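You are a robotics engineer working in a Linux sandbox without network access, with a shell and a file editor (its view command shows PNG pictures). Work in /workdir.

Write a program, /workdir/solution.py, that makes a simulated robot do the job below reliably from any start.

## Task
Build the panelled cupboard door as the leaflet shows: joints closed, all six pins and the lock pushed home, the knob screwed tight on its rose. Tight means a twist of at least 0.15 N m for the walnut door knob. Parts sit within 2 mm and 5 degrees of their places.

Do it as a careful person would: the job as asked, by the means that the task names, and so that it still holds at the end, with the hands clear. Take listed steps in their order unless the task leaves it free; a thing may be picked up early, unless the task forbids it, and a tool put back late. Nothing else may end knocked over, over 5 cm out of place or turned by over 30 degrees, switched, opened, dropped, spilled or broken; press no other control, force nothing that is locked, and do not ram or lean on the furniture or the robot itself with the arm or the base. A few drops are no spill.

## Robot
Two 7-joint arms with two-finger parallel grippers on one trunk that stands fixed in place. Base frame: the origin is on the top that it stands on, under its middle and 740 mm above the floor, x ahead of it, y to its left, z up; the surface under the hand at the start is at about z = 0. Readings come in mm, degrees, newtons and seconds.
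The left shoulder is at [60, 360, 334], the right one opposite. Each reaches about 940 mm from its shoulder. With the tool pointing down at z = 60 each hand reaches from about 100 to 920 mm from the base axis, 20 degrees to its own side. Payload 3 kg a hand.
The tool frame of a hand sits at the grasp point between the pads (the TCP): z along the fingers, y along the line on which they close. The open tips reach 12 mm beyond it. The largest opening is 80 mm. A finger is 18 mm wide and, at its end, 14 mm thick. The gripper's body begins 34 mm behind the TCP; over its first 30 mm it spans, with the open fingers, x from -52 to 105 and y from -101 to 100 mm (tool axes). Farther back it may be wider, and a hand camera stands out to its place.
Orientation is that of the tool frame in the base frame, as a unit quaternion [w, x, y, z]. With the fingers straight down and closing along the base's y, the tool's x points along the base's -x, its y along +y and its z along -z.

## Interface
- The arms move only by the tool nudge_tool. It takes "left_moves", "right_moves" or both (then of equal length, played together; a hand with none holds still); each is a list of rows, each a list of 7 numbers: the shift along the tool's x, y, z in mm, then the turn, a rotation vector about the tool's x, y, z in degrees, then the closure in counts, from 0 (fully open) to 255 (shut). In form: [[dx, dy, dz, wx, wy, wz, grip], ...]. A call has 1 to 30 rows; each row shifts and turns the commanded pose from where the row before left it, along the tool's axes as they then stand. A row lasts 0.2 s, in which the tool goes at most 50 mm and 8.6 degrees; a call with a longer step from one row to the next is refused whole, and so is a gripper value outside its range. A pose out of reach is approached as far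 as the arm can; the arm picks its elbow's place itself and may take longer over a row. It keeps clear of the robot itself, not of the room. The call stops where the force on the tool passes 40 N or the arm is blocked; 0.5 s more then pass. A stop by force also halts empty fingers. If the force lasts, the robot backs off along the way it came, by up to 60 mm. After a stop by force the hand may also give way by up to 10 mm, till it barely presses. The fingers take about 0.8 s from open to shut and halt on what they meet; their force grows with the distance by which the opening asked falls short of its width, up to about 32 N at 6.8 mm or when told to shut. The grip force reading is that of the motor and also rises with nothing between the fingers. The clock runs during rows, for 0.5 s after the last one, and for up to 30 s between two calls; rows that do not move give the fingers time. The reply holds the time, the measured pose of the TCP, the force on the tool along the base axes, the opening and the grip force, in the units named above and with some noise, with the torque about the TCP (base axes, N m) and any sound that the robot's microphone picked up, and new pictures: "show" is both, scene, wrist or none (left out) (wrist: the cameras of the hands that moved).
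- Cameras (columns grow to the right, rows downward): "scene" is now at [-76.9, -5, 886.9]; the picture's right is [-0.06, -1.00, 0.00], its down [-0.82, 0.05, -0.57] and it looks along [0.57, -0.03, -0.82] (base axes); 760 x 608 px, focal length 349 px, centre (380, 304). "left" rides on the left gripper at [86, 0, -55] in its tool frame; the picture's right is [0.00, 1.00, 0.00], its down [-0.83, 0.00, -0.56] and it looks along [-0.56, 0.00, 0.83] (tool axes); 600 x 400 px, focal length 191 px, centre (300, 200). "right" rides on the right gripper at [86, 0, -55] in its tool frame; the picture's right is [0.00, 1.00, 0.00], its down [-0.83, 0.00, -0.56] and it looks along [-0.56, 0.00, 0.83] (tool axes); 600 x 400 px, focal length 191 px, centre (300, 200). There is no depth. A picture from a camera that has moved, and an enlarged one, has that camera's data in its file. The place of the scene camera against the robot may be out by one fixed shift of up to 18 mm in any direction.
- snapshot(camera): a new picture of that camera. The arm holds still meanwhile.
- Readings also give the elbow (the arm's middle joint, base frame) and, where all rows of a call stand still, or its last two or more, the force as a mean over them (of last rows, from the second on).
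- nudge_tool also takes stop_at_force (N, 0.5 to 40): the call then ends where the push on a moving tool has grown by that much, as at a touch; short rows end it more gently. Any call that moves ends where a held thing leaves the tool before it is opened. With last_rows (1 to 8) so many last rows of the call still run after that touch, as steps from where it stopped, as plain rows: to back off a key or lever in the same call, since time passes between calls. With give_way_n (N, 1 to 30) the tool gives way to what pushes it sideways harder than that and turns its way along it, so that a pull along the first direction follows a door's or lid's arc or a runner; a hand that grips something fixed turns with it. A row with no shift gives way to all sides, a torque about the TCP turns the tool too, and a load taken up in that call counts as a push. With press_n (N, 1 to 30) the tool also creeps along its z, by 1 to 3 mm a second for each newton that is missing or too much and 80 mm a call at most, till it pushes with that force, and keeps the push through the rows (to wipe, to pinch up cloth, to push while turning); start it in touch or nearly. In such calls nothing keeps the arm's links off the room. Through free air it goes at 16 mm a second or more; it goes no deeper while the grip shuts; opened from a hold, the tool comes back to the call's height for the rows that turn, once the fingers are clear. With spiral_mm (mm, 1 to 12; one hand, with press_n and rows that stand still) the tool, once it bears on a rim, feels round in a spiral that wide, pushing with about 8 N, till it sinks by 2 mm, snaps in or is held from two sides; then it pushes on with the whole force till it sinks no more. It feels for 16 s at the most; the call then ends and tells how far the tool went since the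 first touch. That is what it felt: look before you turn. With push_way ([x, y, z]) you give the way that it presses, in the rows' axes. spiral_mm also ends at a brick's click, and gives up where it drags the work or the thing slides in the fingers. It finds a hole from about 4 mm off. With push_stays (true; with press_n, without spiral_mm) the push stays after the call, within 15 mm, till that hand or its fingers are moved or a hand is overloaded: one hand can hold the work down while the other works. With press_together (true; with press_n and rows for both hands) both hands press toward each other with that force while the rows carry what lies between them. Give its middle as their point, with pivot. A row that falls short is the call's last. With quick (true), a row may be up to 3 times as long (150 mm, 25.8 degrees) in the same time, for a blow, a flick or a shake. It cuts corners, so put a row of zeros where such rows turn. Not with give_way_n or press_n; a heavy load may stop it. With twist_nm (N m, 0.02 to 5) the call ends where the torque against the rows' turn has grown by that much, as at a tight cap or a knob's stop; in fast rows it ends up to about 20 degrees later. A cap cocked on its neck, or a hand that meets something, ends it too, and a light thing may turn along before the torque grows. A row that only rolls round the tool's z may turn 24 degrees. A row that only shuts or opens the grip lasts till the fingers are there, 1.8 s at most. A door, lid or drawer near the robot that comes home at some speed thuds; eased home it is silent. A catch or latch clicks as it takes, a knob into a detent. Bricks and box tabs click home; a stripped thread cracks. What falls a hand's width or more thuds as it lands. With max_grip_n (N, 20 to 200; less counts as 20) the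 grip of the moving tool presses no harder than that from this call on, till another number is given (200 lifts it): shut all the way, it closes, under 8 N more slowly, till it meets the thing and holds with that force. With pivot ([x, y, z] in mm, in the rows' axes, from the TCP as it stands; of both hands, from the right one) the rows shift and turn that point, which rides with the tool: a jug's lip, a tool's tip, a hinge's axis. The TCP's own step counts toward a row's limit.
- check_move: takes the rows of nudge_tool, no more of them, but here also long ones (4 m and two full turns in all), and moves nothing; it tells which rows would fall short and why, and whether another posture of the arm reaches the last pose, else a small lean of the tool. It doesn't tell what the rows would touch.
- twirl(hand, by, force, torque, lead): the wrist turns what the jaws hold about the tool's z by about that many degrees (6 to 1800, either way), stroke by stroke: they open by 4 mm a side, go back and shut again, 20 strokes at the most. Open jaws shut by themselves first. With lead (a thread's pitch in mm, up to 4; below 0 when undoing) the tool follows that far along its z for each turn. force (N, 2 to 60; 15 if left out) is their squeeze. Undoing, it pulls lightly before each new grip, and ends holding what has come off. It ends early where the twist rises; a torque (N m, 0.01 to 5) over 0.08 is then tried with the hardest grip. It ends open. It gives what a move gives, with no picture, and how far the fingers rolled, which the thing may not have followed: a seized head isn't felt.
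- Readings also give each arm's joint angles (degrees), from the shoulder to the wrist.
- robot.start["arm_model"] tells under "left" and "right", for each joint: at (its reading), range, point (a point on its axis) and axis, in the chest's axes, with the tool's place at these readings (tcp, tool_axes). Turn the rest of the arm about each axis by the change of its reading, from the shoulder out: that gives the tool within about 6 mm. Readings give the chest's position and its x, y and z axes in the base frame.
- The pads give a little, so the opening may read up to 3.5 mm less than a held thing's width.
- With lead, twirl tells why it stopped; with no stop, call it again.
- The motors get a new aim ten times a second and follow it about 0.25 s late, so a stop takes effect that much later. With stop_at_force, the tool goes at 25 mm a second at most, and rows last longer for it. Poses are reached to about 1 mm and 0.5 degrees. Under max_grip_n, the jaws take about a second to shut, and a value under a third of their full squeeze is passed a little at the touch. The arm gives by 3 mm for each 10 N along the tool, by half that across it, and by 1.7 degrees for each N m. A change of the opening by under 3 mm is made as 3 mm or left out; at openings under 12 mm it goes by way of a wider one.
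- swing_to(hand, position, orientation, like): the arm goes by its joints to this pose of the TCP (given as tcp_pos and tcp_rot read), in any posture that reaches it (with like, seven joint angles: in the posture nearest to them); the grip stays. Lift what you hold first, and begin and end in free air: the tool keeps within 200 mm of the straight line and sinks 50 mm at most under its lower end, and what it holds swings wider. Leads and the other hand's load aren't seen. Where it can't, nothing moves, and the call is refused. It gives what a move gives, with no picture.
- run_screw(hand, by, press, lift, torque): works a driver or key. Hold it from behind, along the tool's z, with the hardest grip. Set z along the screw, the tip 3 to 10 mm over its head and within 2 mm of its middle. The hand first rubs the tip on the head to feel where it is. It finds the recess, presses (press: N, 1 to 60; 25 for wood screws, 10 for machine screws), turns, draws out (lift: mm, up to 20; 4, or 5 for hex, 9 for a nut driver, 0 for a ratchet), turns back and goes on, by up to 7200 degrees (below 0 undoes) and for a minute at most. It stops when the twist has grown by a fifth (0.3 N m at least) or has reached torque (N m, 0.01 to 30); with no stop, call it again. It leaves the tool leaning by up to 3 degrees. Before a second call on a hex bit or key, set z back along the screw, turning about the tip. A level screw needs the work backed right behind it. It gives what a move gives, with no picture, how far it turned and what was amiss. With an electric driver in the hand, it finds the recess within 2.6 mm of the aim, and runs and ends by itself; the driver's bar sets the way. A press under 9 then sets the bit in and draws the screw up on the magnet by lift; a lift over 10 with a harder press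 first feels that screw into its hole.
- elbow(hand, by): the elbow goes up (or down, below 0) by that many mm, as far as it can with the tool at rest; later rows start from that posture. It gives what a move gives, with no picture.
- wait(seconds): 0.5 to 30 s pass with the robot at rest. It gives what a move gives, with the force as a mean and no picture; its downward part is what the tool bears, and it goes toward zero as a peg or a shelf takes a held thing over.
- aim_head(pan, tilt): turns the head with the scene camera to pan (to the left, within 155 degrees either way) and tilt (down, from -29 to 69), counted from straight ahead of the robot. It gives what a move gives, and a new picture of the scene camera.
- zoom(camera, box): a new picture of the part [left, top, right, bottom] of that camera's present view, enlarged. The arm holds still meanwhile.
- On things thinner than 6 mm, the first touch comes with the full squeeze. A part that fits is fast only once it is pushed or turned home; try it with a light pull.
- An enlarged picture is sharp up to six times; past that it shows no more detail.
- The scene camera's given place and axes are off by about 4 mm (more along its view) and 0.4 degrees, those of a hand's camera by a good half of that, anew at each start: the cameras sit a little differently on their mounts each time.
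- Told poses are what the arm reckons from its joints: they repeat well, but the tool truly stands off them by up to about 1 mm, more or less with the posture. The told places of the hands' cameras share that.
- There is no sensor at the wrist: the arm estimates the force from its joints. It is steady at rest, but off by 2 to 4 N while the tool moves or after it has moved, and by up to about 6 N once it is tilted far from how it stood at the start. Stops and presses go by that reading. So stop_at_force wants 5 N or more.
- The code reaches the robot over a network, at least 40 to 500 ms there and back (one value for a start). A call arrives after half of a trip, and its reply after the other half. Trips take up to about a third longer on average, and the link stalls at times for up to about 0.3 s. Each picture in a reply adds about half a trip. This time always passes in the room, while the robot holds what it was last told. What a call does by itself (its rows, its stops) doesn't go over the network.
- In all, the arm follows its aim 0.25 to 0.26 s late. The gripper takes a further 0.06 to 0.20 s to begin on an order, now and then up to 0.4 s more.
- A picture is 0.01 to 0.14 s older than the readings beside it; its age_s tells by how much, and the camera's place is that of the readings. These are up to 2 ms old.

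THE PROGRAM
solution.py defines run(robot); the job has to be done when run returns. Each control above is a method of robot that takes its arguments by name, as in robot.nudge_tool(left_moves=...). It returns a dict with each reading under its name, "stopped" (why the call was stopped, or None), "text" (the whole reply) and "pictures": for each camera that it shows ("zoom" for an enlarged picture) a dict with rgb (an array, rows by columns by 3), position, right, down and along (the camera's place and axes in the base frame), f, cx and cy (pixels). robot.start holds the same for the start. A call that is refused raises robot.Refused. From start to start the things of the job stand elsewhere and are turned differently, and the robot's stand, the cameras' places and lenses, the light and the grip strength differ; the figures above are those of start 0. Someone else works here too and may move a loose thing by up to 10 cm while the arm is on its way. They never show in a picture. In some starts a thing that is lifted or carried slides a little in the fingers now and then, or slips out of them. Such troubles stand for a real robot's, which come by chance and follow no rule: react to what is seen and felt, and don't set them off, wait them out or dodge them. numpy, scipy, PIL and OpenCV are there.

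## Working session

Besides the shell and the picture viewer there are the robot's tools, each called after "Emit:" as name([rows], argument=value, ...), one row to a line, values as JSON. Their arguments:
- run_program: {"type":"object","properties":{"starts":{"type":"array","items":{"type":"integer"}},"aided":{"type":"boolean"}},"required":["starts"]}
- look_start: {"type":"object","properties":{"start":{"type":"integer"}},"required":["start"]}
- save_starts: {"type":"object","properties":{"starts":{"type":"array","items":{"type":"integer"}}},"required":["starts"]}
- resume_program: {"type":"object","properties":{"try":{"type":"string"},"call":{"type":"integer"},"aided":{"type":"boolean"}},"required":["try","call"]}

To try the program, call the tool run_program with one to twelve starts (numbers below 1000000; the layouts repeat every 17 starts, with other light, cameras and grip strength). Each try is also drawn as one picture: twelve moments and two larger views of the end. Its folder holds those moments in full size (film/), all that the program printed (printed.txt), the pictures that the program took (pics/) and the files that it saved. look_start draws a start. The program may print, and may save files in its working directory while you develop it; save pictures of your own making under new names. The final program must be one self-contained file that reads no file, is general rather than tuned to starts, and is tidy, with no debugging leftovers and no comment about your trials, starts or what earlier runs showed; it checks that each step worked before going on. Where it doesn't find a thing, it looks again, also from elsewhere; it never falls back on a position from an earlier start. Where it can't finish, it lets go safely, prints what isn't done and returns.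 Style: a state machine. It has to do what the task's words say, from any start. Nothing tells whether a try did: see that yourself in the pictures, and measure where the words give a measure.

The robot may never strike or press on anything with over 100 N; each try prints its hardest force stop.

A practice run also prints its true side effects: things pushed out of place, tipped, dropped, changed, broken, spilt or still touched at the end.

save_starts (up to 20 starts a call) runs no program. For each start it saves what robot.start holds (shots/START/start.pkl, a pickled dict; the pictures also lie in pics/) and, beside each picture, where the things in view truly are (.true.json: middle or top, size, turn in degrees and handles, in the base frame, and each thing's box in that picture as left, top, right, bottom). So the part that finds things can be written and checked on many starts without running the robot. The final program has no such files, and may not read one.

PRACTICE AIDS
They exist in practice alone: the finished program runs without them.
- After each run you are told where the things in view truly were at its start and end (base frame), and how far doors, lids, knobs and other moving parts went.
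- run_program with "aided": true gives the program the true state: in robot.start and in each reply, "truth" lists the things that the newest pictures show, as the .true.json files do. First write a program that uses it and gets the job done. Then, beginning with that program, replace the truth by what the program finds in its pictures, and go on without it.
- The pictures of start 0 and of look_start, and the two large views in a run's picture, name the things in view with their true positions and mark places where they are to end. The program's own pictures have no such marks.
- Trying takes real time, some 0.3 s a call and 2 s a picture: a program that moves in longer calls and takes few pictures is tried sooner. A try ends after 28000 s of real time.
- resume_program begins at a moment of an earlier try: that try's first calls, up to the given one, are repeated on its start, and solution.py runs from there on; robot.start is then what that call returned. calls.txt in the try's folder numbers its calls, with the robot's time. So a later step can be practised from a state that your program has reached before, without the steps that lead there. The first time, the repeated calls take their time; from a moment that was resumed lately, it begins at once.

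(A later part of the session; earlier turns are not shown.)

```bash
    def find_again(self, views, thing):
        """Refine a thing's pose from close by."""
        shape, bench = thing.shape, self.bench
        floors = sorted({0, BOARD_Z, STORED_AT.get(shape, BOARD_Z), DOOR_Z}, key=lambda floor: abs(floor - thing.pose.pos[2]))
        others = bench.built() + [other for other in bench.loose if other is not thing]
        found = locate(views, shape, [thing.pose], 35, floors, known=others)
        if not found:
            bench.refuted.append(Fit(shape, thing.pose, 1.0))
            raise Setback("a part is not where it was seen")
        pose = found[0].pose
        if pose.tilt > 3 and not shape.round:
            pose = fit(views, shape, pose, (8, 8, 8, 20, 20, 8)).pose
        alike = not shape.round and shape is not CLOSING
        thing.pose = pose @ HALF_TURN if alike and abs(wrap(pose.yaw - thing.pose.yaw)) > 90 else pose

    def find_groove(self, rail, hover, groove):
        """Look at both sides of a rail and turn its frame so that the groove is where the door has it."""
        striped = {1: 0.05, -1: 0.05}
        for side in striped:
            wish = hover.moved(rail.pose.rot @ [0, 115 * side, 0] - 40 * hover.rot[:, 0])
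            view = self.observe(wish, rail.pose @ rail.shape.corners, rail.pose @ grown(rail.shape.corners, 20))
            self.find_again([view], rail)
            _, aside, above = rail.pose.inv @ view.pose.pos
            if side * aside - rail.shape.width / 2 > 0.25 * above:
                striped[side] = stripes(view, rail)
        if max(striped.values()) < 1.5 * min(striped.values()):
            raise Setback("the rail's groove could not be made out")
        if max(striped, key=striped.get) != groove:
            rail.pose = rail.pose @ HALF_TURN

    def examine(self):
        """Look at the thing from close by, just before it is taken."""
        errand, thing, shape = self.errand, self.errand.thing, self.errand.thing.shape
        self.use(self.course.arm)

        def hover(turned=0.0):
            hand = self.course.hands[0]
            return tool(*hand.pos[:2], 105 if shape.round else 135, heading(hand) + turned)

        if errand.place and errand.place.groove:
            self.find_groove(thing, hover(), errand.place.groove)
            errand.goals = errand.goals[:1]
            self.course = self.plan(thing, errand.goals)
            if not self.course:
                return State.MAKE_ROOM
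            self.use(self.course.arm)
        aside = [hover(-80 * np.sign(self.arm.roll(hover())))] if shape.round else []
        corners = thing.pose @ shape.corners
        views = [self.observe(wish, corners, grown(corners, 30)) for wish in (*aside, hover())][::-1]
        self.find_again(views, thing)
        if shape is LOCK and thing.pose.tilt < 45:
            thing.pose = thing.pose @ flat(0, 0, 0, slot_yaw(views, thing.pose) - thing.pose.yaw)
        self.course = self.plan(thing, errand.goals, [self.arm])
        return State.GRASP if self.course else State.MAKE_ROOM

    def grasp(self):
        arm, errand, thing, hand = self.arm, self.errand, self.errand.thing, self.course.hands[0]
        arm.grip(thing.shape.width + PLAY)
        self.go_above(hand)
        self.descend(hand)
        arm.grip(0)
        if not arm.holds(thing.shape):
            raise Setback("the jaws did not close on the part")
        self.bench.loose.remove(thing)
        errand.goals = [self.course.goal]
        errand.grip = self.course.grip @ Pose((hand.inv @ arm.pose).pos * [1, 0, 1])
        return State.CARRY

    def carry(self):
        """Carry the thing above its goal, then see how it sits in the fingers and just where its hole is."""
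        arm, errand, shape = self.arm, self.errand, self.errand.thing.shape
        self.go_above(self.bench.door @ errand.goals[0] @ errand.grip)
        if not self.holding():
            raise Setback("the part slipped out of the fingers")
        hand, held = arm.pose, arm.pose @ errand.grip.inv
        view = arm.look(grown(held @ shape.corners, 15))
        spread = (0.6, 0.3, 6, 1, 6, 1) if shape.round else (6, 0.5, 4, 1, 6, 1)
        seen = max((fit([view], shape, held.moved(-UP * sunk), spread, WIDE_REACHES[2:], hand.rot) for sunk in (0, 4, 8)),
                   key=lambda one: one.support)
        slide = held.inv @ seen.pose
        if seen.support > 0.7 and (length(slide.pos) > 2 or length(turn_of(slide.rot)) > 3):
            errand.grip = seen.pose.inv @ hand
        if errand.place and shape.round:
            stile = self.stile_under(errand.place)
            view = arm.look(self.bench.door @ self.bench.place_of(stile).at @ grown(stile.corners, 8))
            view.hide([hand @ errand.grip.inv @ solid for solid in shape.solids])
            self.align(view, stile)
        return State.SET_DOWN

    def set_down(self):
        """Lower the thing until it is felt to bear; on the rim of a hole, try again a little aside."""
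        arm, errand, place, shape = self.arm, self.errand, self.errand.place, self.errand.thing.shape
        hand = self.bench.door @ errand.goals[0] @ errand.grip
        enters = shape in STORED_AT or (place and shape.round)
        for shift in POKES if enters else POKES[:1]:
            clear = arm.pose.moved(UP * 3)
            arm.move(clear, hand.moved(shift).at_height(clear.pos[2]), step=10)
            if arm.feel(hand.moved(shift), -UP) < (1.8 if enters else 3.5):
                break
        else:
            raise Setback("the part did not go down to its place")
        if place and shape.round and shape is not KNOB:
            arm.feel(arm.pose.at_height(hand.pos[2] + place.home.pos[2] - place.start.pos[2]), -UP, FIRM_N, 8)
        if not self.holding():
            raise Setback("the part slipped out of the fingers")
        errand.grip = None
        if place:
            place.at = place.home if shape.round else place.start
        if place and shape is KNOB:
            return State.SCREW
        arm.grip(shape.width + PLAY)
        return State.INSPECT if place else State.SURVEY

    # -- Getting a part home --------------------------------------------------

    def inspect(self):
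        """See how far the part is from home, and what will get it there."""
        bench, place, shape = self.bench, self.place, self.place.shape
        stile, (x, y, _) = bench.place_of(self.stile_under(place)), place.home.pos
        stops = [(x, y, 100)] if shape.round else [(100, y / 2, 165), (place.start.pos[0] + 35, y, 70), (x, y, 70)]
        course = self.best([Course(0, [bench.door @ tool(*stop, yaw) for stop in stops]) for yaw in (0, 180)], 40)
        if not course:
            raise Setback("the door is out of reach")
        self.use(course.arm)
        part = bench.door @ np.vstack([pose @ shape.corners for pose in (place.home, place.at)])
        both = np.vstack([part, bench.door @ stile.at @ stile.shape.corners])
        view = self.observe(course.hands[0], part if shape.round else both, grown(both, 10))
        in_sight = view.open.copy()
        self.align(view, stile.shape)
        view.open = in_sight
        seen = self.find_sunk(view) if shape.round else self.find_in_lane(view)
        if seen.support < FOUND:
            place.at = None
            raise Setback(f"the {place.name} is not at its place")
        place.at = bench.door.inv @ seen.pose
        out, aside, high = place.at.pos - place.home.pos
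        if shape is KNOB and not place.tight:
            return State.SCREW
        if shape.round and high > 1.5:
            return State.PRESS
        if not shape.round and out + abs(np.radians(place.at.yaw)) * 90 * (shape is CLOSING) > (1.0 if shape is PANEL else 0.8):
            grippable = {PANEL: out > 70, CLOSING: out > 24 and abs(aside) > 0.5}.get(shape, True)
            return State.GUIDE if grippable else State.PUSH
        place.done = True
        return State.CHOOSE if shape is PIN else State.SURVEY

    def find_sunk(self, view):
        place = self.place
        view.floor = DOOR_Z + (3 if place.shape is KNOB else -1)
        starts = (self.bench.door @ place.home.moved(UP * high) for high in (0, 3, 6, 9, 12))
        return max((fit([view], place.shape, start, (0.4, 0.4, 4, 1, 1, 1), (2, 2, 1.2, 0.8)) for start in starts),
                   key=lambda one: one.support)

    def find_in_lane(self, view):
        place, door = self.place, self.bench.door
        for other in self.bench.places:
            if other.done and not other.shape.round and other.shape is not PANEL and place.shape is not CLOSING:
                view.hide([door @ other.at @ solid for solid in other.shape.solids])
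        starts = (door @ place.home.moved(AHEAD * out) for out in np.arange(0, place.start.pos[0] - place.home.pos[0] + 8, 6))
        return max((fit([view], place.shape, start, (6, 3, 0.7, 0.5, 0.5, 3), WIDE_REACHES[2:], door.rot) for start in starts),
                   key=lambda one: one.evidence)

    def guide(self):
        """Take the part where it lies, line it up and slide it toward home as far as the fingers can follow."""
        arm, place, shape, door = self.arm, self.place, self.place.shape, self.bench.door
        grip = {PANEL: flat(25, 0), CLOSING: flat(0, 17, 0, 90)}.get(shape, Pose()) @ tool(0, 0, GRIP_HEIGHT.get(shape, 15))
        lying = place.at.levelled(BOARD_Z)
        hand = self.approach([door @ lying @ grip @ way for way in (Pose(), HALF_TURN)], shape.width + PLAY, [arm])
        self.descend(hand)
        arm.grip(0)
        if not arm.holds(shape):
            raise Setback(f"the jaws did not close on the {place.name}")
        grip, inward = (door @ lying).inv @ hand, -door.rot[:, 0]
        end = place.home.moved(AHEAD * {PANEL: 57, CLOSING: 30}.get(shape, 0))
        back = place.start if abs(lying.pos[1] - end.pos[1]) > 2.5 or shape is CLOSING else lying
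        try:
            for aside in (0, 0.9, -0.9, 1.8, -1.8):
                line = door @ end.moved(LEFT * aside) @ grip
                out = max((line.pos - arm.pose.pos) @ inward + 3 * bool(aside), back.pos[0] - end.pos[0] if not aside else 0)
                arm.move(line.moved(-inward * out), step=5, touch=TOUCH_N + 2)
                if arm.feel(line, inward, beyond=4 * (shape not in (PANEL, CLOSING))) < 3:
                    break
        finally:
            arm.grip(shape.width + PLAY)
        return State.INSPECT

    def push_from(self, edge, y, z, opening, home, beyond):
        """Push toward the hanging stile with the fingers' edges, from behind `edge` to `home`."""
        door = self.bench.door
        hand = self.approach([door @ tool(edge + PAD + 7, y, z, yaw) for yaw in (0, 180)], opening, [self.arm])
        self.descend(hand)
        inward = -door.rot[:, 0]
        self.arm.feel(hand.moved(inward * (edge + 7 - home)), inward, beyond=beyond)
        self.arm.move(self.arm.pose.moved(-5 * inward))

    def push(self):
        place = self.place
        edge, home = ((pose @ place.shape.corners)[:, 0].max() for pose in (place.at, place.home))
        if place.shape is PANEL:
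            self.push_from(edge, place.home.pos[1], 25, 20, home, 0)
        else:
            self.push_from(edge, 0, 26, FULL_OPENING, home, 4)
        return State.INSPECT

    def press(self):
        """Press a part home with the closed fingertips."""
        place = self.place
        if place.shape is KNOB:
            place.tight = False
            return State.SCREW
        top = self.bench.door @ place.home @ [0, 0, place.shape.height + TIP]
        opening = 12 * (place.shape is ROSE)
        hand = self.approach([tool(*top, self.bench.door.yaw + yaw) for yaw in range(0, 360, 90)], opening, [self.arm])
        self.arm.feel(hand, -UP, FIRM_N + 7, 10)
        return State.INSPECT

    def screw(self):
        """Turn the knob down on its stud until the twist says that it is tight."""
        arm, place = self.arm, self.place
        if not arm.holds(KNOB):
            centre = self.bench.door @ place.at @ [0, 0, GRIP_HEIGHT[KNOB]]
            self.descend(self.approach([tool(*centre, self.bench.door.yaw + yaw) for yaw in (0, 180)], KNOB.width + PLAY, [arm]))
        for _ in range(6):
            arm.readings.update(self.robot.twirl(hand=arm.side, by=1800, force=15, torque=KNOB_TWIST, lead=KNOB_LEAD))
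            if arm.readings["stopped"]:
                break
        arm.grip(KNOB.width + 14)
        place.tight = "rose to the torque" in (arm.readings["stopped"] or "")
        if not place.tight:
            raise Setback("the knob did not come tight")
        return State.INSPECT

    def square_up(self):
        """Turning the knob drags the door about: push it back against the fence."""
        edge = (self.bench.place_of(CLOSING).home @ CLOSING.corners)[:, 0].max()
        self.use(self.arm)
        self.push_from(edge + 5, 10, 34, 20, edge, 8)
        return State.FINISH

    # -- When things go wrong, and at the end ---------------------------------

    def recover(self):
        """Put back what is still held, draw the hand clear and look at everything afresh."""
        arm, errand = self.arm, self.errand
        if self.holding() and not errand.returning:
            origin = self.bench.door.inv @ jaws_level(errand.thing.shape, errand.thing.pose)
            self.errand = Errand(errand.thing, [origin], grip=errand.grip, returning=True)
            return State.CARRY
        if self.holding():
            grip, errand.grip = errand.grip, None
            arm.feel(arm.pose.at_height(grip.pos[2]), -UP)
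        if errand:
            errand.grip = None
        if arm.closure == 255:
            arm.grip(arm.opening + PLAY)
        return State.FIND_BOARD

    def finish(self):
        self.go_home()
        return State.END


def run(robot):
    Builder(robot).run()
E
cat > dev/p/log.py <<'E'
import pickle,time,traceback
np.set_printoptions(precision=1,suppress=True,linewidth=200)
LOG=[];PICS=[];CUR={'state':'','truth':None,'b':None}
def say(*a):
    LOG.append(' '.join(str(x) for x in a))
def ps(p): return f"[{p.pos[0]:.1f} {p.pos[1]:.1f} {p.pos[2]:.1f} y{p.yaw:.1f} t{p.tilt:.0f}]"
NAME={globals()[k]:k for k in 'HANGING CLOSING TOP_RAIL NARROW_RAIL WIDE_RAIL PANEL PIN PIN_HEAD ROSE LOCK KNOB BOARD EASEL_FOOT FENCE RACK'.split()}
class Tap:
    def __init__(s,robot): s.r=robot; s.start=robot.start; s.Refused=robot.Refused; s.rd=dict(robot.start); s.n=0
    def __getattr__(s,n):
        f=getattr(s.r,n)
        def g(**k):
            s.n+=1
            try: r=f(**k)
            except s.Refused as e: say('      REFUSED',n,str(e)[:200]); raise
            b=CUR['b']
            if n in('zoom','snapshot'):
                c=k['camera']; cam=b.scene if c=='scene' else b.arms[c=='right'].camera; d=b.bench.door
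                PICS.append(dict(name=CUR['state'],hand=c,pic=list(r['pictures'].values())[0],w=s.rd.get(c+'_gripper_width'),truth=r.get('truth'),corr=(cam.correction.pos,cam.correction.rot),grey=cam.grey,door=d and (d.pos,d.rot)))
                say(f'      pic {len(PICS)-1} {c}')
            elif n=='check_move':
                if 'short' in r['text']: say('      check',list(k)[0][0],r['text'][:130].replace('\n',' '))
            else:
                s.rd.update(r); h=k.get('hand') or list(k)[0].split('_')[0]
                if h in('left','right'):
                    w,x,y,z=r[h+'_tcp_rot']; P=Pose(r[h+'_tcp_pos'],Rotation.from_quat([x,y,z,w]).as_matrix()); d=b.bench.door; P=d.inv@P if d else P
                    ex=[l for l in r['text'].split('\n') if l and not l.startswith(('stops so','left_','right_','clock','chest','head','left joints','right joints','stopped in'))]
                    st=(r['stopped'] or ''); st='TOUCH' if 'as much as was asked' in st else st
                    say(f"      #{s.n} {n[:5]} {h[0]} {P.pos} y{heading(P):.0f} w{r[h+'_gripper_width']} g{r[h+'_gripper_force']:.0f} F{np.array(r[h+'_ft_force'])} j3={r[h+'_joint angles'][2]:.0f}",st[:120],' | '.join(ex)[:160])
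            return r
        return g
_fit=fit
def fit(views,shape,start,*a,**k):
    f=_fit(views,shape,start,*a,**k)
    if CUR.get('depth',0)==0 and CUR['b'].bench.door: CUR['fits'].append(f)
    return f
_locate=locate
def locate(views,shape,*a,**k):
    CUR['depth']=1
    try: F=_locate(views,shape,*a,**k)
    finally: CUR['depth']=0
    d=CUR['b'].bench.door or Pose()
    say('    loc',NAME[shape],*[f"{f.support:.2f}{ps(d.inv@f.pose)}" for f in F])
    return F
def wrap_state(n):
    f=getattr(Builder,n)
    def g(self):
        CUR['state']=n+' '+(self.place.name if self.place else ''); CUR['fits']=[]; t=time.process_time(); d0=self.bench.door
        say(f"{n.upper()} {self.place.name if self.place else ''} t={self.arm.readings['clock']:.0f} call={self.robot.n}")
        try: return f(self)
        except Exception as e:
            say('  SETBACK' if isinstance(e,Setback) else '  ERROR '+traceback.format_exc(),e); raise
        finally:
            d=self.bench.door
            for s in dict.fromkeys(x.shape for x in CUR['fits']):
                F=sorted((x for x in CUR['fits'] if x.shape is s),key=lambda x:-x.evidence)[:2]
                say('    fit',NAME[s],*[f"{x.support:.2f}/{x.evidence:.0f}{ps(d.inv@x.pose)}" for x in F])
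            if d0 and d is not d0: say('    door moved',ps(d0.inv@d),'now',ps(d))
            if n in('choose','examine','make_room') and self.course and self.course.grip: say('    course',self.course.arm.side,f"{self.course.cost:.2f}",'grip',self.course.grip.pos,round(heading(self.course.grip)),'tilt',round(180-self.course.grip.tilt),'goal',self.course.goal and ps(self.course.goal))
            if n in('grasp','carry') and self.errand.grip: say('    grip',self.errand.grip.pos,round(180-self.errand.grip.tilt,1))
            if n=='inspect' and self.place.at: say('    at',ps(self.place.at),'done' if self.place.done else '')
            if time.process_time()-t>2: say(f'    cpu {time.process_time()-t:.1f}')
            open('log.txt','w').write('\n'.join(LOG)+'\n')
    setattr(Builder,n,g)
for st in State:
    if st is not State.END: wrap_state(st.name.lower())
def run(robot):
    b=CUR['b']=Builder(Tap(robot)); t=time.time()
    try: b.run()
    finally:
        pickle.dump(PICS,open('pics.pkl','wb')); last=''
        for l in LOG:
            if l[0]!=' ': last=l
            if 'SETBACK' in l or 'ERROR' in l: print(last,'->',l.strip()[:400 if 'ERROR' in l else 90])
        print(f"clock {b.arm.readings['clock']:.0f} calls {b.robot.n} pics {len(PICS)} real {time.time()-t:.0f} cpu {time.process_time():.0f}")
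E
python3 dev/build.py z dev/p/log.py
```

```text
1585 lines
```

Emit:
run_program(starts=[0], aided=true)

```text
start 0: the program ran to its end; ended at 1030 s after 651 calls; force stops 0; side effects: none; picture: runs/018_start0/film.png
truly, at the start (base frame, mm): top door rail middle [480.0, -217.0, 19.0], turned -87.0 degrees; narrow door rail middle [480.0, -140.0, 19.0], turned 88.0 degrees; wide door rail middle [425.0, -343.0, 19.0], turned -169.0 degrees; raised walnut panel middle [423.0, 252.0, 19.0], turned -67.0 degrees; raised walnut panel middle [509.0, 362.0, 19.0], turned 82.0 degrees; closing stile middle [662.0, -324.0, 25.0], turned 62.0 degrees; red joint pin middle [562.0, 225.0, 29.0], turned 90.0 degrees; red joint pin middle [562.0, 267.0, 29.0], turned 90.0 degrees; red joint pin middle [562.0, 309.0, 29.0], turned 90.0 degrees; red joint pin middle [604.0, 225.0, 29.0], turned 90.0 degrees; red joint pin middle [604.0, 267.0, 29.0], turned 90.0 degrees; red joint pin middle [604.0, 309.0, 29.0], turned 90.0 degrees; brass lock barrel middle [729.0, 204.0, 14.0], turned -127.0 degrees; brass knob rose middle [672.0, 245.0, 21.0], turned 90.0 degrees; walnut door knob middle [669.0, 426.0, 24.0], turned 119.0 degrees; cupboard door kit board middle [550.0, 45.0, 12.0], turned 90.0 degrees
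truly, at the end (base frame, mm): top door rail middle [501.0, -46.0, 19.0], turned 88.0 degrees; narrow door rail middle [501.0, 38.0, 19.0], turned 88.0 degrees; wide door rail middle [502.0, 127.0, 19.0], turned 88.0 degrees; raised walnut panel middle [501.0, 79.0, 19.0], turned -91.0 degrees; raised walnut panel middle [501.0, -1.0, 19.0], turned 89.0 degrees; closing stile middle [564.0, 41.0, 25.0], turned 90.0 degrees; red joint pin middle [557.0, -48.0, 29.0], turned 88.0 degrees; red joint pin middle [445.0, -44.0, 29.0], turned 56.0 degrees; red joint pin middle [445.0, 129.0, 29.0], turned 57.0 degrees; red joint pin middle [558.0, 125.0, 29.0], turned 83.0 degrees; red joint pin middle [558.0, 36.0, 29.0], turned 57.0 degrees; red joint pin middle [445.0, 40.0, 29.0], turned 56.0 degrees; brass lock barrel middle [729.0, 204.0, 14.0], turned -127.0 degrees; brass knob rose middle [672.0, 245.0, 21.0], turned 90.0 degrees; walnut door knob middle [669.0, 426.0, 24.0], turned 119.0 degrees
Not done: rose, lock, knob (last trouble: a part lies where it cannot be taken).
SET_DOWN pin 4 t=728 call=443 -> SETBACK the left arm fell short of its goal
CARRY pin 4 t=739 call=447 -> SETBACK the left arm fell short of its goal
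SET_DOWN pin 6 t=854 call=525 -> SETBACK the left arm fell short of its goal
CARRY pin 6 t=865 call=529 -> SETBACK the left arm fell short of its goal
MAKE_ROOM rose t=918 call=566 -> SETBACK a part lies where it cannot be taken
MAKE_ROOM rose t=924 call=574 -> SETBACK a part lies where it cannot be taken
MAKE_ROOM rose t=924 call=579 -> SETBACK a part lies where it cannot be taken
MAKE_ROOM rose t=924 call=584 -> SETBACK a part lies where it cannot be taken
MAKE_ROOM rose t=924 call=589 -> SETBACK a part lies where it cannot be taken
MAKE_ROOM rose t=924 call=594 -> SETBACK a part lies where it cannot be taken
MAKE_ROOM rose t=924 call=599 -> SETBACK a part lies where it cannot be taken
MAKE_ROOM rose t=924 call=604 -> SETBACK a part lies where it cannot be taken
MAKE_ROOM rose t=982 call=620 -> SETBACK a part lies where it cannot be taken
MAKE_ROOM rose t=1000 call=631 -> SETBACK a part lies where it cannot be taken
MAKE_ROOM rose t=1024 call=649 -> SETBACK a part lies where it cannot be taken
clock 1030 calls 651 pics 166 real 814 cpu 113
```

```bash
cd /workdir && ls runs/018_start0; sed -n 1,210p runs/018_start0/log.txt | grep -v "pic [0-9]" | cut -c1-170
```

```text
calls.txt
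film
film.png
log.txt
pics
pics.pkl
printed.txt
solution.py
FIND_BOARD  t=0 call=0
      #2 nudge l [419.9 480.  299.5] y0 w80.1 g0 F[-0.3 -0.6  1.9] j3=-5  
      #4 nudge r [ 420.1 -480.3  300. ] y0 w80.1 g0 F[ 2.9  1.1 -0.5] j3=-18  
    loc BOARD 0.90[536.3 50.6 -6.0 y0.4 t1]
    loc EASEL_FOOT 0.74[-237.8 -26.1 0.9 y3.3 t0]
CALIBRATE  t=6 call=7
      #9 nudge l [ 39.8   0.2 170.7] y53 w80.1 g0 F[ 0.  -0.4  0.7] j3=29  
    loc HANGING 0.99[12.5 -6.0 9.7 y-0.2 t1]
      #12 nudge l [ 53.1  -6.2 110.3] y-37 w80.1 g0 F[-0.3 -0.6  2.3] j3=37  
    loc HANGING 0.99[10.6 -8.2 10.1 y-0.1 t0]
      #15 nudge l [ 51.4  -8.2 169.8] y-127 w80.1 g0 F[ 0.6 -0.1  1.9] j3=62  
    loc HANGING 0.98[8.6 -5.9 9.8 y-0.1 t0]
      #18 nudge l [ 47.6  -6.  110.1] y143 w80.1 g0 F[ 1.3 -0.1  2.3] j3=64  
    loc HANGING 0.99[10.2 -3.6 9.8 y-0.2 t0]
      #21 nudge l [-17.4 435.6 299.3] y-0 w80.1 g0 F[ 0.5 -1.3  1.5] j3=130  
      #22 elbow l [-16.9 435.4 299.5] y-0 w80.1 g0 F[-0.3 -1.2  0.9] j3=146  left hand out of reach, approached as far as the arm can: row 1
      #24 nudge r [ 40.2   0.3 170.1] y-46 w80.1 g0 F[ 0.  -0.9  0.1] j3=13  
    loc HANGING 0.99[-1.4 1.9 10.5 y-0.4 t0]
      #27 nudge r [ 38.7   1.9 110. ] y44 w80.1 g0 F[0.3 0.5 0.9] j3=25  
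    loc HANGING 0.97[-1.0 -1.6 11.1 y-0.5 t0]
      #30 nudge r [ 38.7  -2.6 170. ] y134 w80.1 g0 F[-0.1 -0.3 -1.5] j3=45  
    loc HANGING 0.97[1.4 -1.5 10.5 y-0.5 t0]
      #33 nudge r [ 40.9  -2.  109.9] y-137 w80.1 g0 F[0.8 1.4 1.5] j3=52  
    loc HANGING 0.96[1.3 1.7 10.6 y-0.4 t0]
    fit HANGING 1.00/214[-0.1 -0.2 8.6 y0.5 t0] 1.00/214[-0.1 -0.2 8.6 y0.5 t0]
    door moved [10.7 -5.9 0.0 y-0.6 t0] now [439.6 44.9 0.0 y-0.3 t0]
FIND_BOARD  t=55 call=34
      #36 nudge r [ -17.2 -524.1  302.2] y0 w80.1 g0 F[ 0.8  1.8 -1.4] j3=38  
      #37 elbow r [ -17.2 -524.   301.9] y0 w80.1 g0 F[ 0.   0.2 -1.2] j3=25  right hand out of reach, approached as far as the arm can: row 1
    loc BOARD 0.89[107.7 -0.3 0.8 y-0.0 t1]
    loc EASEL_FOOT 0.72[-237.9 -25.9 0.8 y3.3 t0]
    fit BOARD 0.91/692[111.0 0.0 -0.2 y-0.0 t0]
    fit FENCE 0.63/84[-11.8 -0.5 9.6 y0.2 t1] 0.00/0[233.5 0.0 9.0 y180.0 t0]
    fit RACK 0.89/92[143.7 221.9 8.7 y-0.0 t0] 0.17/3[75.7 -222.7 7.5 y-179.9 t1]
    door moved [0.3 0.0 0.0 y-0.0 t0] now [439.9 44.9 0.0 y-0.3 t0]
SURVEY  t=65 call=40
    loc NARROW_RAIL 1.00[41.3 -185.2 8.8 y178.0 t0]
    loc TOP_RAIL 1.00[41.3 -262.1 8.8 y3.1 t1]
    loc WIDE_RAIL 0.99[-14.1 -388.4 9.1 y101.2 t0]
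    loc PANEL 0.99[70.4 317.3 9.5 y172.2 t0] 0.86[-15.5 207.1 9.0 y22.7 t0]
    loc CLOSING 0.97[222.7 -369.1 9.4 y-28.2 t0]
    loc PIN 1.00[121.9 263.5 11.9 y-0.2 t2] 1.00[121.6 221.3 12.1 y-0.1 t3] 0.99[163.7 263.4 12.0 y-0.1 t3] 0.99[121.5 179.4 12.1 y0.1 t3] 0.99[163.5 221.4 12.2 y0.0 t3] 
    loc ROSE 0.71[233.3 200.1 18.8 y0.0 t1]
    loc LOCK 0.65[282.4 156.6 8.6 y1.7 t1]
    loc KNOB 0.93[230.4 381.4 9.3 y-0.1 t0]
    cpu 12.0
CHOOSE  t=65 call=42
    course right 0.24 grip [ 0.  0. 15.] 180 tilt 0 goal [100.0 -5.0 9.0 y180.0 t0]
EXAMINE narrow rail t=65 call=43
      #45 nudge r [  43.2 -186.1  133.5] y-2 w80.1 g0 F[ 0.2 -0.6 -0.5] j3=52  
    loc NARROW_RAIL 1.00[41.6 -184.9 9.4 y178.0 t0]
    course right 0.04 grip [ 0.  0. 15.] 180 tilt 0 goal [100.0 -5.0 9.0 y180.0 t0]
GRASP narrow rail t=84 call=47
      #48 nudge r [  43.1 -186.1  133.4] y-2 w38.9 g0 F[ 0.2 -0.5 -0.5] j3=52  
      #50 nudge r [  41.8 -184.5   66.5] y-2 w38.9 g0 F[ 1.  -0.2  1. ] j3=38  
      #51 nudge r [  41.4 -185.    25.2] y-2 w38.9 g0 F[2.2 0.  1.9] j3=31  
      #52 nudge r [  41.7 -185.3   24.6] y-2 w31.5 g32 F[2.1 0.  1.7] j3=31  
    grip [-0.1  0.  15.2] 0.0
CARRY narrow rail t=94 call=52
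      #54 nudge r [98.9 -4.7 69.4] y0 w31.5 g32 F[ 0.8 -0.1 -0.6] j3=36  
    fit NARROW_RAIL 0.78/59[98.9 -4.6 54.6 y-179.4 t1] 0.78/59[99.0 -4.6 54.5 y-179.4 t1]
    grip [-0.1  0.  15.2] 0.0
SET_DOWN narrow rail t=98 call=55
      #56 nudge r [99.9 -4.8 73. ] y-0 w31.5 g32 F[-0.4  0.4 -1.3] j3=36  
      #57 nudge r [100.1  -5.6  29.9] y-0 w31.5 g32 F[ 0.9 -0.4  1.5] j3=34  
      #58 nudge r [100.3  -4.8  24.1] y0 w31.5 g32 F[ 0.  -0.2  1.9] j3=33 TOUCH 
      #59 nudge r [100.3  -4.7  24. ] y0 w39.4 g0 F[0.2 0.2 1.2] j3=33  
INSPECT narrow rail t=108 call=59
      #62 nudge r [100.1  -2.6 165.2] y0 w39.4 g0 F[ 0.7 -0.1 -1.5] j3=44  
    fit HANGING 1.00/214[0.0 0.0 9.0 y-0.0 t0]
    fit NARROW_RAIL 1.00/128[101.0 -5.2 9.1 y0.4 t0] 1.00/128[101.0 -5.2 9.1 y0.4 t0]
    door moved [-0.2 0.5 -0.1 y0.0 t0] now [439.7 45.4 -0.1 y-0.3 t0]
    at [101.0 -5.2 9.1 y0.4 t0] 
GUIDE narrow rail t=111 call=63
      #66 nudge r [100.4  -4.6  65.9] y0 w39.4 g0 F[ 0.2  0.9 -0.3] j3=36  
      #67 nudge r [101.   -5.   23.5] y1 w39.4 g0 F[1.2 0.2 1.4] j3=33  
      #68 nudge r [101.1  -5.   23.7] y1 w31.5 g32 F[1.4 0.2 1.6] j3=33  
      #69 nudge r [101.1  -5.   23.7] y0 w31.5 g32 F[1.3 0.  1.5] j3=33  
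      #70 nudge r [68.4 -5.1 24. ] y-0 w31.2 g32 F[ 2.3 -0.9 -0.9] j3=33  
      #71 nudge r [61.7 -5.5 23.9] y0 w31.2 g32 F[ 2.8 -0.1 -0.4] j3=33 TOUCH 
      #72 nudge r [61.7 -5.5 23.9] y0 w39.4 g0 F[ 2.  -0.2 -0.5] j3=33  
INSPECT narrow rail t=126 call=72
      #75 nudge r [ 99.6  -2.1 165.9] y0 w39.4 g0 F[ 1.   1.1 -0.7] j3=43  
    fit HANGING 0.97/203[0.0 0.0 9.0 y-0.0 t0]
    fit NARROW_RAIL 1.00/92[62.3 -5.2 9.0 y-0.1 t0] 0.66/42[69.5 -5.2 9.0 y-0.1 t0]
    door moved [-0.4 0.1 -0.1 y0.0 t0] now [439.4 45.6 -0.2 y-0.3 t0]
    at [62.3 -5.2 9.0 y-0.1 t0] done
SURVEY narrow rail t=130 call=76
      #78 nudge r [ -17.6 -526.6  297.2] y0 w39.4 g0 F[ 2.1  0.9 -1.3] j3=23  
    loc TOP_RAIL 1.00[41.9 -262.8 8.8 y3.1 t0]
    loc WIDE_RAIL 0.98[-13.5 -389.1 9.0 y101.2 t0]
    loc PANEL 0.99[71.2 316.6 9.4 y172.2 t0] 0.90[-15.0 206.3 9.4 y22.7 t0]
    loc CLOSING 0.98[222.8 -369.6 9.9 y-28.2 t0]
    loc PIN 1.00[122.5 262.7 11.9 y-0.2 t2] 1.00[122.1 220.6 12.3 y-0.0 t3] 0.99[164.3 262.6 12.1 y-0.1 t3] 0.99[163.9 178.6 12.5 y0.1 t3] 0.99[122.3 178.6 12.2 y0.1 t3] 
    loc ROSE 0.74[233.8 199.0 19.2 y-0.1 t1]
    loc LOCK 0.70[283.1 155.9 8.8 y2.9 t1]
    loc KNOB 0.90[231.0 380.5 9.5 y0.1 t0]
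    cpu 9.9
CHOOSE narrow rail t=136 call=80
    course right 0.22 grip [ 0.  0. 15.] 0 tilt 0 goal [100.0 -89.0 9.0 y0.0 t0]
EXAMINE top rail t=136 call=81
      #83 nudge r [  77.1 -145.5  134.6] y3 w39.4 g0 F[ 1.1 -0.7  0.1] j3=46  
    loc TOP_RAIL 0.99[41.9 -262.0 10.0 y3.2 t0]
      #86 nudge r [  87.6 -376.7  135.8] y3 w39.4 g0 F[0.4 1.8 0.5] j3=47  
    loc TOP_RAIL 0.82[43.1 -262.4 9.3 y2.8 t0]
      #90 nudge r [  43.2 -261.9  135.7] y3 w39.4 g0 F[ 1.3 -1.8  0.1] j3=52  
    loc TOP_RAIL 1.00[42.4 -262.5 9.5 y-177.0 t0]
    course right 0.68 grip [ 0.  0. 15.] 180 tilt 0 goal [100.0 -89.0 9.0 y0.0 t0]
GRASP top rail t=159 call=92
      #93 nudge r [  43.3 -262.2  135.6] y3 w47.3 g0 F[ 1.3 -1.7  0.1] j3=52  
      #95 nudge r [  42.1 -262.3   66.5] y3 w47.3 g0 F[ 1.2 -0.1  1. ] j3=38  
      #96 nudge r [  42.5 -262.6   24.5] y3 w47.3 g0 F[ 1.6 -0.5  1.7] j3=28  
      #97 nudge r [  42.6 -262.8   24.6] y3 w39.6 g32 F[ 1.6 -0.6  1.8] j3=28  
    grip [-0.2  0.  15.1] 0.0
CARRY top rail t=169 call=97
      #99 nudge r [100.  -88.3  68.6] y180 w39.6 g32 F[-0.8  0.1 -0.1] j3=58  
    fit TOP_RAIL 0.83/73[101.3 -88.4 53.5 y-0.4 t0] 0.78/65[101.3 -88.4 53.4 y-0.4 t0]
    grip [-0.2  0.  15.1] 0.0
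SET_DOWN top rail t=176 call=100
      #101 nudge r [ 99.9 -89.   72. ] y-180 w39.6 g32 F[ 0.2  1.6 -2. ] j3=59  
      #102 nudge r [ 99.1 -89.1  29.6] y-180 w39.6 g32 F[0.3 0.4 1.3] j3=55  
      #103 nudge r [100.6 -89.   24.3] y-180 w39.6 g32 F[ 0.6 -0.2  0.9] j3=54 TOUCH 
      #104 nudge r [ 99.7 -89.1  24.5] y-180 w47.5 g0 F[ 1.  -0.7  0.2] j3=54  
INSPECT top rail t=185 call=104
      #107 nudge r [100.3 -45.  165.3] y-180 w47.5 g0 F[1.  0.6 0.1] j3=68  
    fit HANGING 0.96/198[0.0 0.0 9.0 y-0.0 t0]
    fit TOP_RAIL 1.00/134[101.3 -88.9 9.1 y-0.0 t0] 1.00/134[101.3 -88.9 9.2 y-0.0 t0]
    door moved [0.1 -0.0 -0.0 y-0.1 t0] now [439.5 45.5 -0.2 y-0.4 t0]
    at [101.3 -88.9 9.1 y-0.0 t0] 
GUIDE top rail t=188 call=108
      #111 nudge r [101.4 -88.9  65.6] y180 w47.5 g0 F[1.  1.9 1.7] j3=58  
      #112 nudge r [101.4 -88.5  23.6] y180 w47.5 g0 F[1.1 0.  0.3] j3=53  
      #113 nudge r [101.3 -88.6  23.6] y180 w39.6 g32 F[ 1.  -0.2  0.2] j3=53  
      #114 nudge r [101.7 -88.9  24.4] y-180 w39.6 g32 F[ 0.4  0.3 -0.3] j3=54  
      #115 nudge r [ 67.9 -89.2  23.4] y-180 w39.6 g32 F[ 1.4  1.  -0.3] j3=54  
      #116 nudge r [ 62.2 -89.3  24. ] y-180 w39.6 g32 F[ 1.1  0.8 -0.2] j3=54 TOUCH 
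      #117 nudge r [ 62.3 -89.3  24. ] y-180 w46.6 g0 F[ 0.7  0.7 -0.2] j3=54  
INSPECT top rail t=204 call=117
      #120 nudge r [ 99.7 -45.  165.1] y-180 w46.6 g0 F[ 0.  -0.7 -0.6] j3=68  
    fit HANGING 0.88/168[0.0 0.0 9.0 y0.0 t0]
    fit TOP_RAIL 1.00/87[62.4 -88.8 9.0 y0.1 t0] 0.70/44[67.7 -88.8 9.0 y0.1 t0]
    door moved [-0.0 -0.5 0.1 y-0.0 t0] now [439.4 45.0 -0.1 y-0.4 t0]
    at [62.4 -88.8 9.0 y0.1 t0] done
SURVEY top rail t=208 call=121
      #123 nudge r [ -17.5 -524.   300.7] y0 w46.6 g0 F[ 1.7  2.  -0.4] j3=130  
      #124 elbow r [ -17.1 -524.3  300.3] y0 w46.6 g0 F[1.  0.9 0.7] j3=147  right hand out of reach, approached as far as the arm can: row 1
    loc WIDE_RAIL 0.97[-13.0 -388.6 9.2 y101.3 t0]
    loc PANEL 0.99[70.4 317.3 9.6 y172.3 t0] 0.88[-15.3 207.0 9.1 y22.8 t0]
    loc CLOSING 0.98[223.7 -368.8 9.5 y-28.1 t0]
    loc PIN 1.00[163.7 179.6 12.3 y0.1 t3] 1.00[121.9 263.5 12.0 y-0.3 t3] 1.00[121.7 221.4 12.3 y-0.0 t3] 0.99[163.8 263.7 12.1 y-0.1 t3] 0.99[163.6 221.6 12.3 y0.0 t3] 
    loc ROSE 0.77[233.3 200.4 19.1 y-0.1 t2]
    loc LOCK 0.71[282.5 157.2 8.8 y1.9 t1]
    loc KNOB 0.93[230.2 381.6 9.4 y-0.1 t0]
    cpu 7.5
CHOOSE top rail t=216 call=126
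    course right 0.48 grip [ 0.  0. 15.] 0 tilt 0 goal [100.0 84.0 9.0 y180.0 t0]
EXAMINE wide rail t=216 call=127
      #129 nudge r [ -32.3 -438.6  135.5] y11 w46.6 g0 F[ 1.9 -0.1  0.2] j3=119  
    loc WIDE_RAIL 0.99[-11.3 -388.2 9.5 y101.5 t0]
      #132 nudge r [  92.3 -326.6  134.8] y101 w46.6 g0 F[ 0.3  0.8 -0.1] j3=66  
    loc WIDE_RAIL 1.00[-11.3 -387.7 9.6 y101.3 t0]
      #136 nudge r [ -11.4 -387.7  135.4] y101 w46.6 g0 F[2.  0.9 0.1] j3=104  
    loc WIDE_RAIL 1.00[-11.3 -388.3 9.5 y101.4 t0]
    course right 0.60 grip [ 0.  0. 15.] 0 tilt 0 goal [100.0 84.0 9.0 y0.0 t0]
GRASP wide rail t=237 call=138
      #139 nudge r [ -11.5 -387.8  135.3] y102 w56.5 g0 F[ 2.   0.7 -0.1] j3=104  
      #141 nudge r [ -10.9 -388.2   66.3] y101 w56.5 g0 F[-0.5  0.   1.4] j3=54  
      #142 nudge r [ -11.5 -388.5   24.3] y101 w56.5 g0 F[-0.3 -0.1  1.1] j3=37  
      #143 nudge r [ -11.5 -388.6   24.3] y101 w49.5 g32 F[-0.1 -0.1  1.3] j3=37  
    grip [-0.3 -0.  14.9] 0.0
CARRY wide rail t=246 call=143
      #145 nudge r [100.4 -60.6  68.8] y24 w49.5 g32 F[ 0.3 -2.   0.1] j3=36  
      #146 nudge r [97.  84.5 70. ] y0 w49.5 g32 F[ 0.6 -0.2 -0.8] j3=29  
    fit WIDE_RAIL 0.88/86[98.6 84.3 54.6 y0.3 t1] 0.83/76[98.5 84.3 54.7 y0.3 t1]
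    grip [-0.3 -0.  14.9] 0.0
SET_DOWN wide rail t=256 call=147
```

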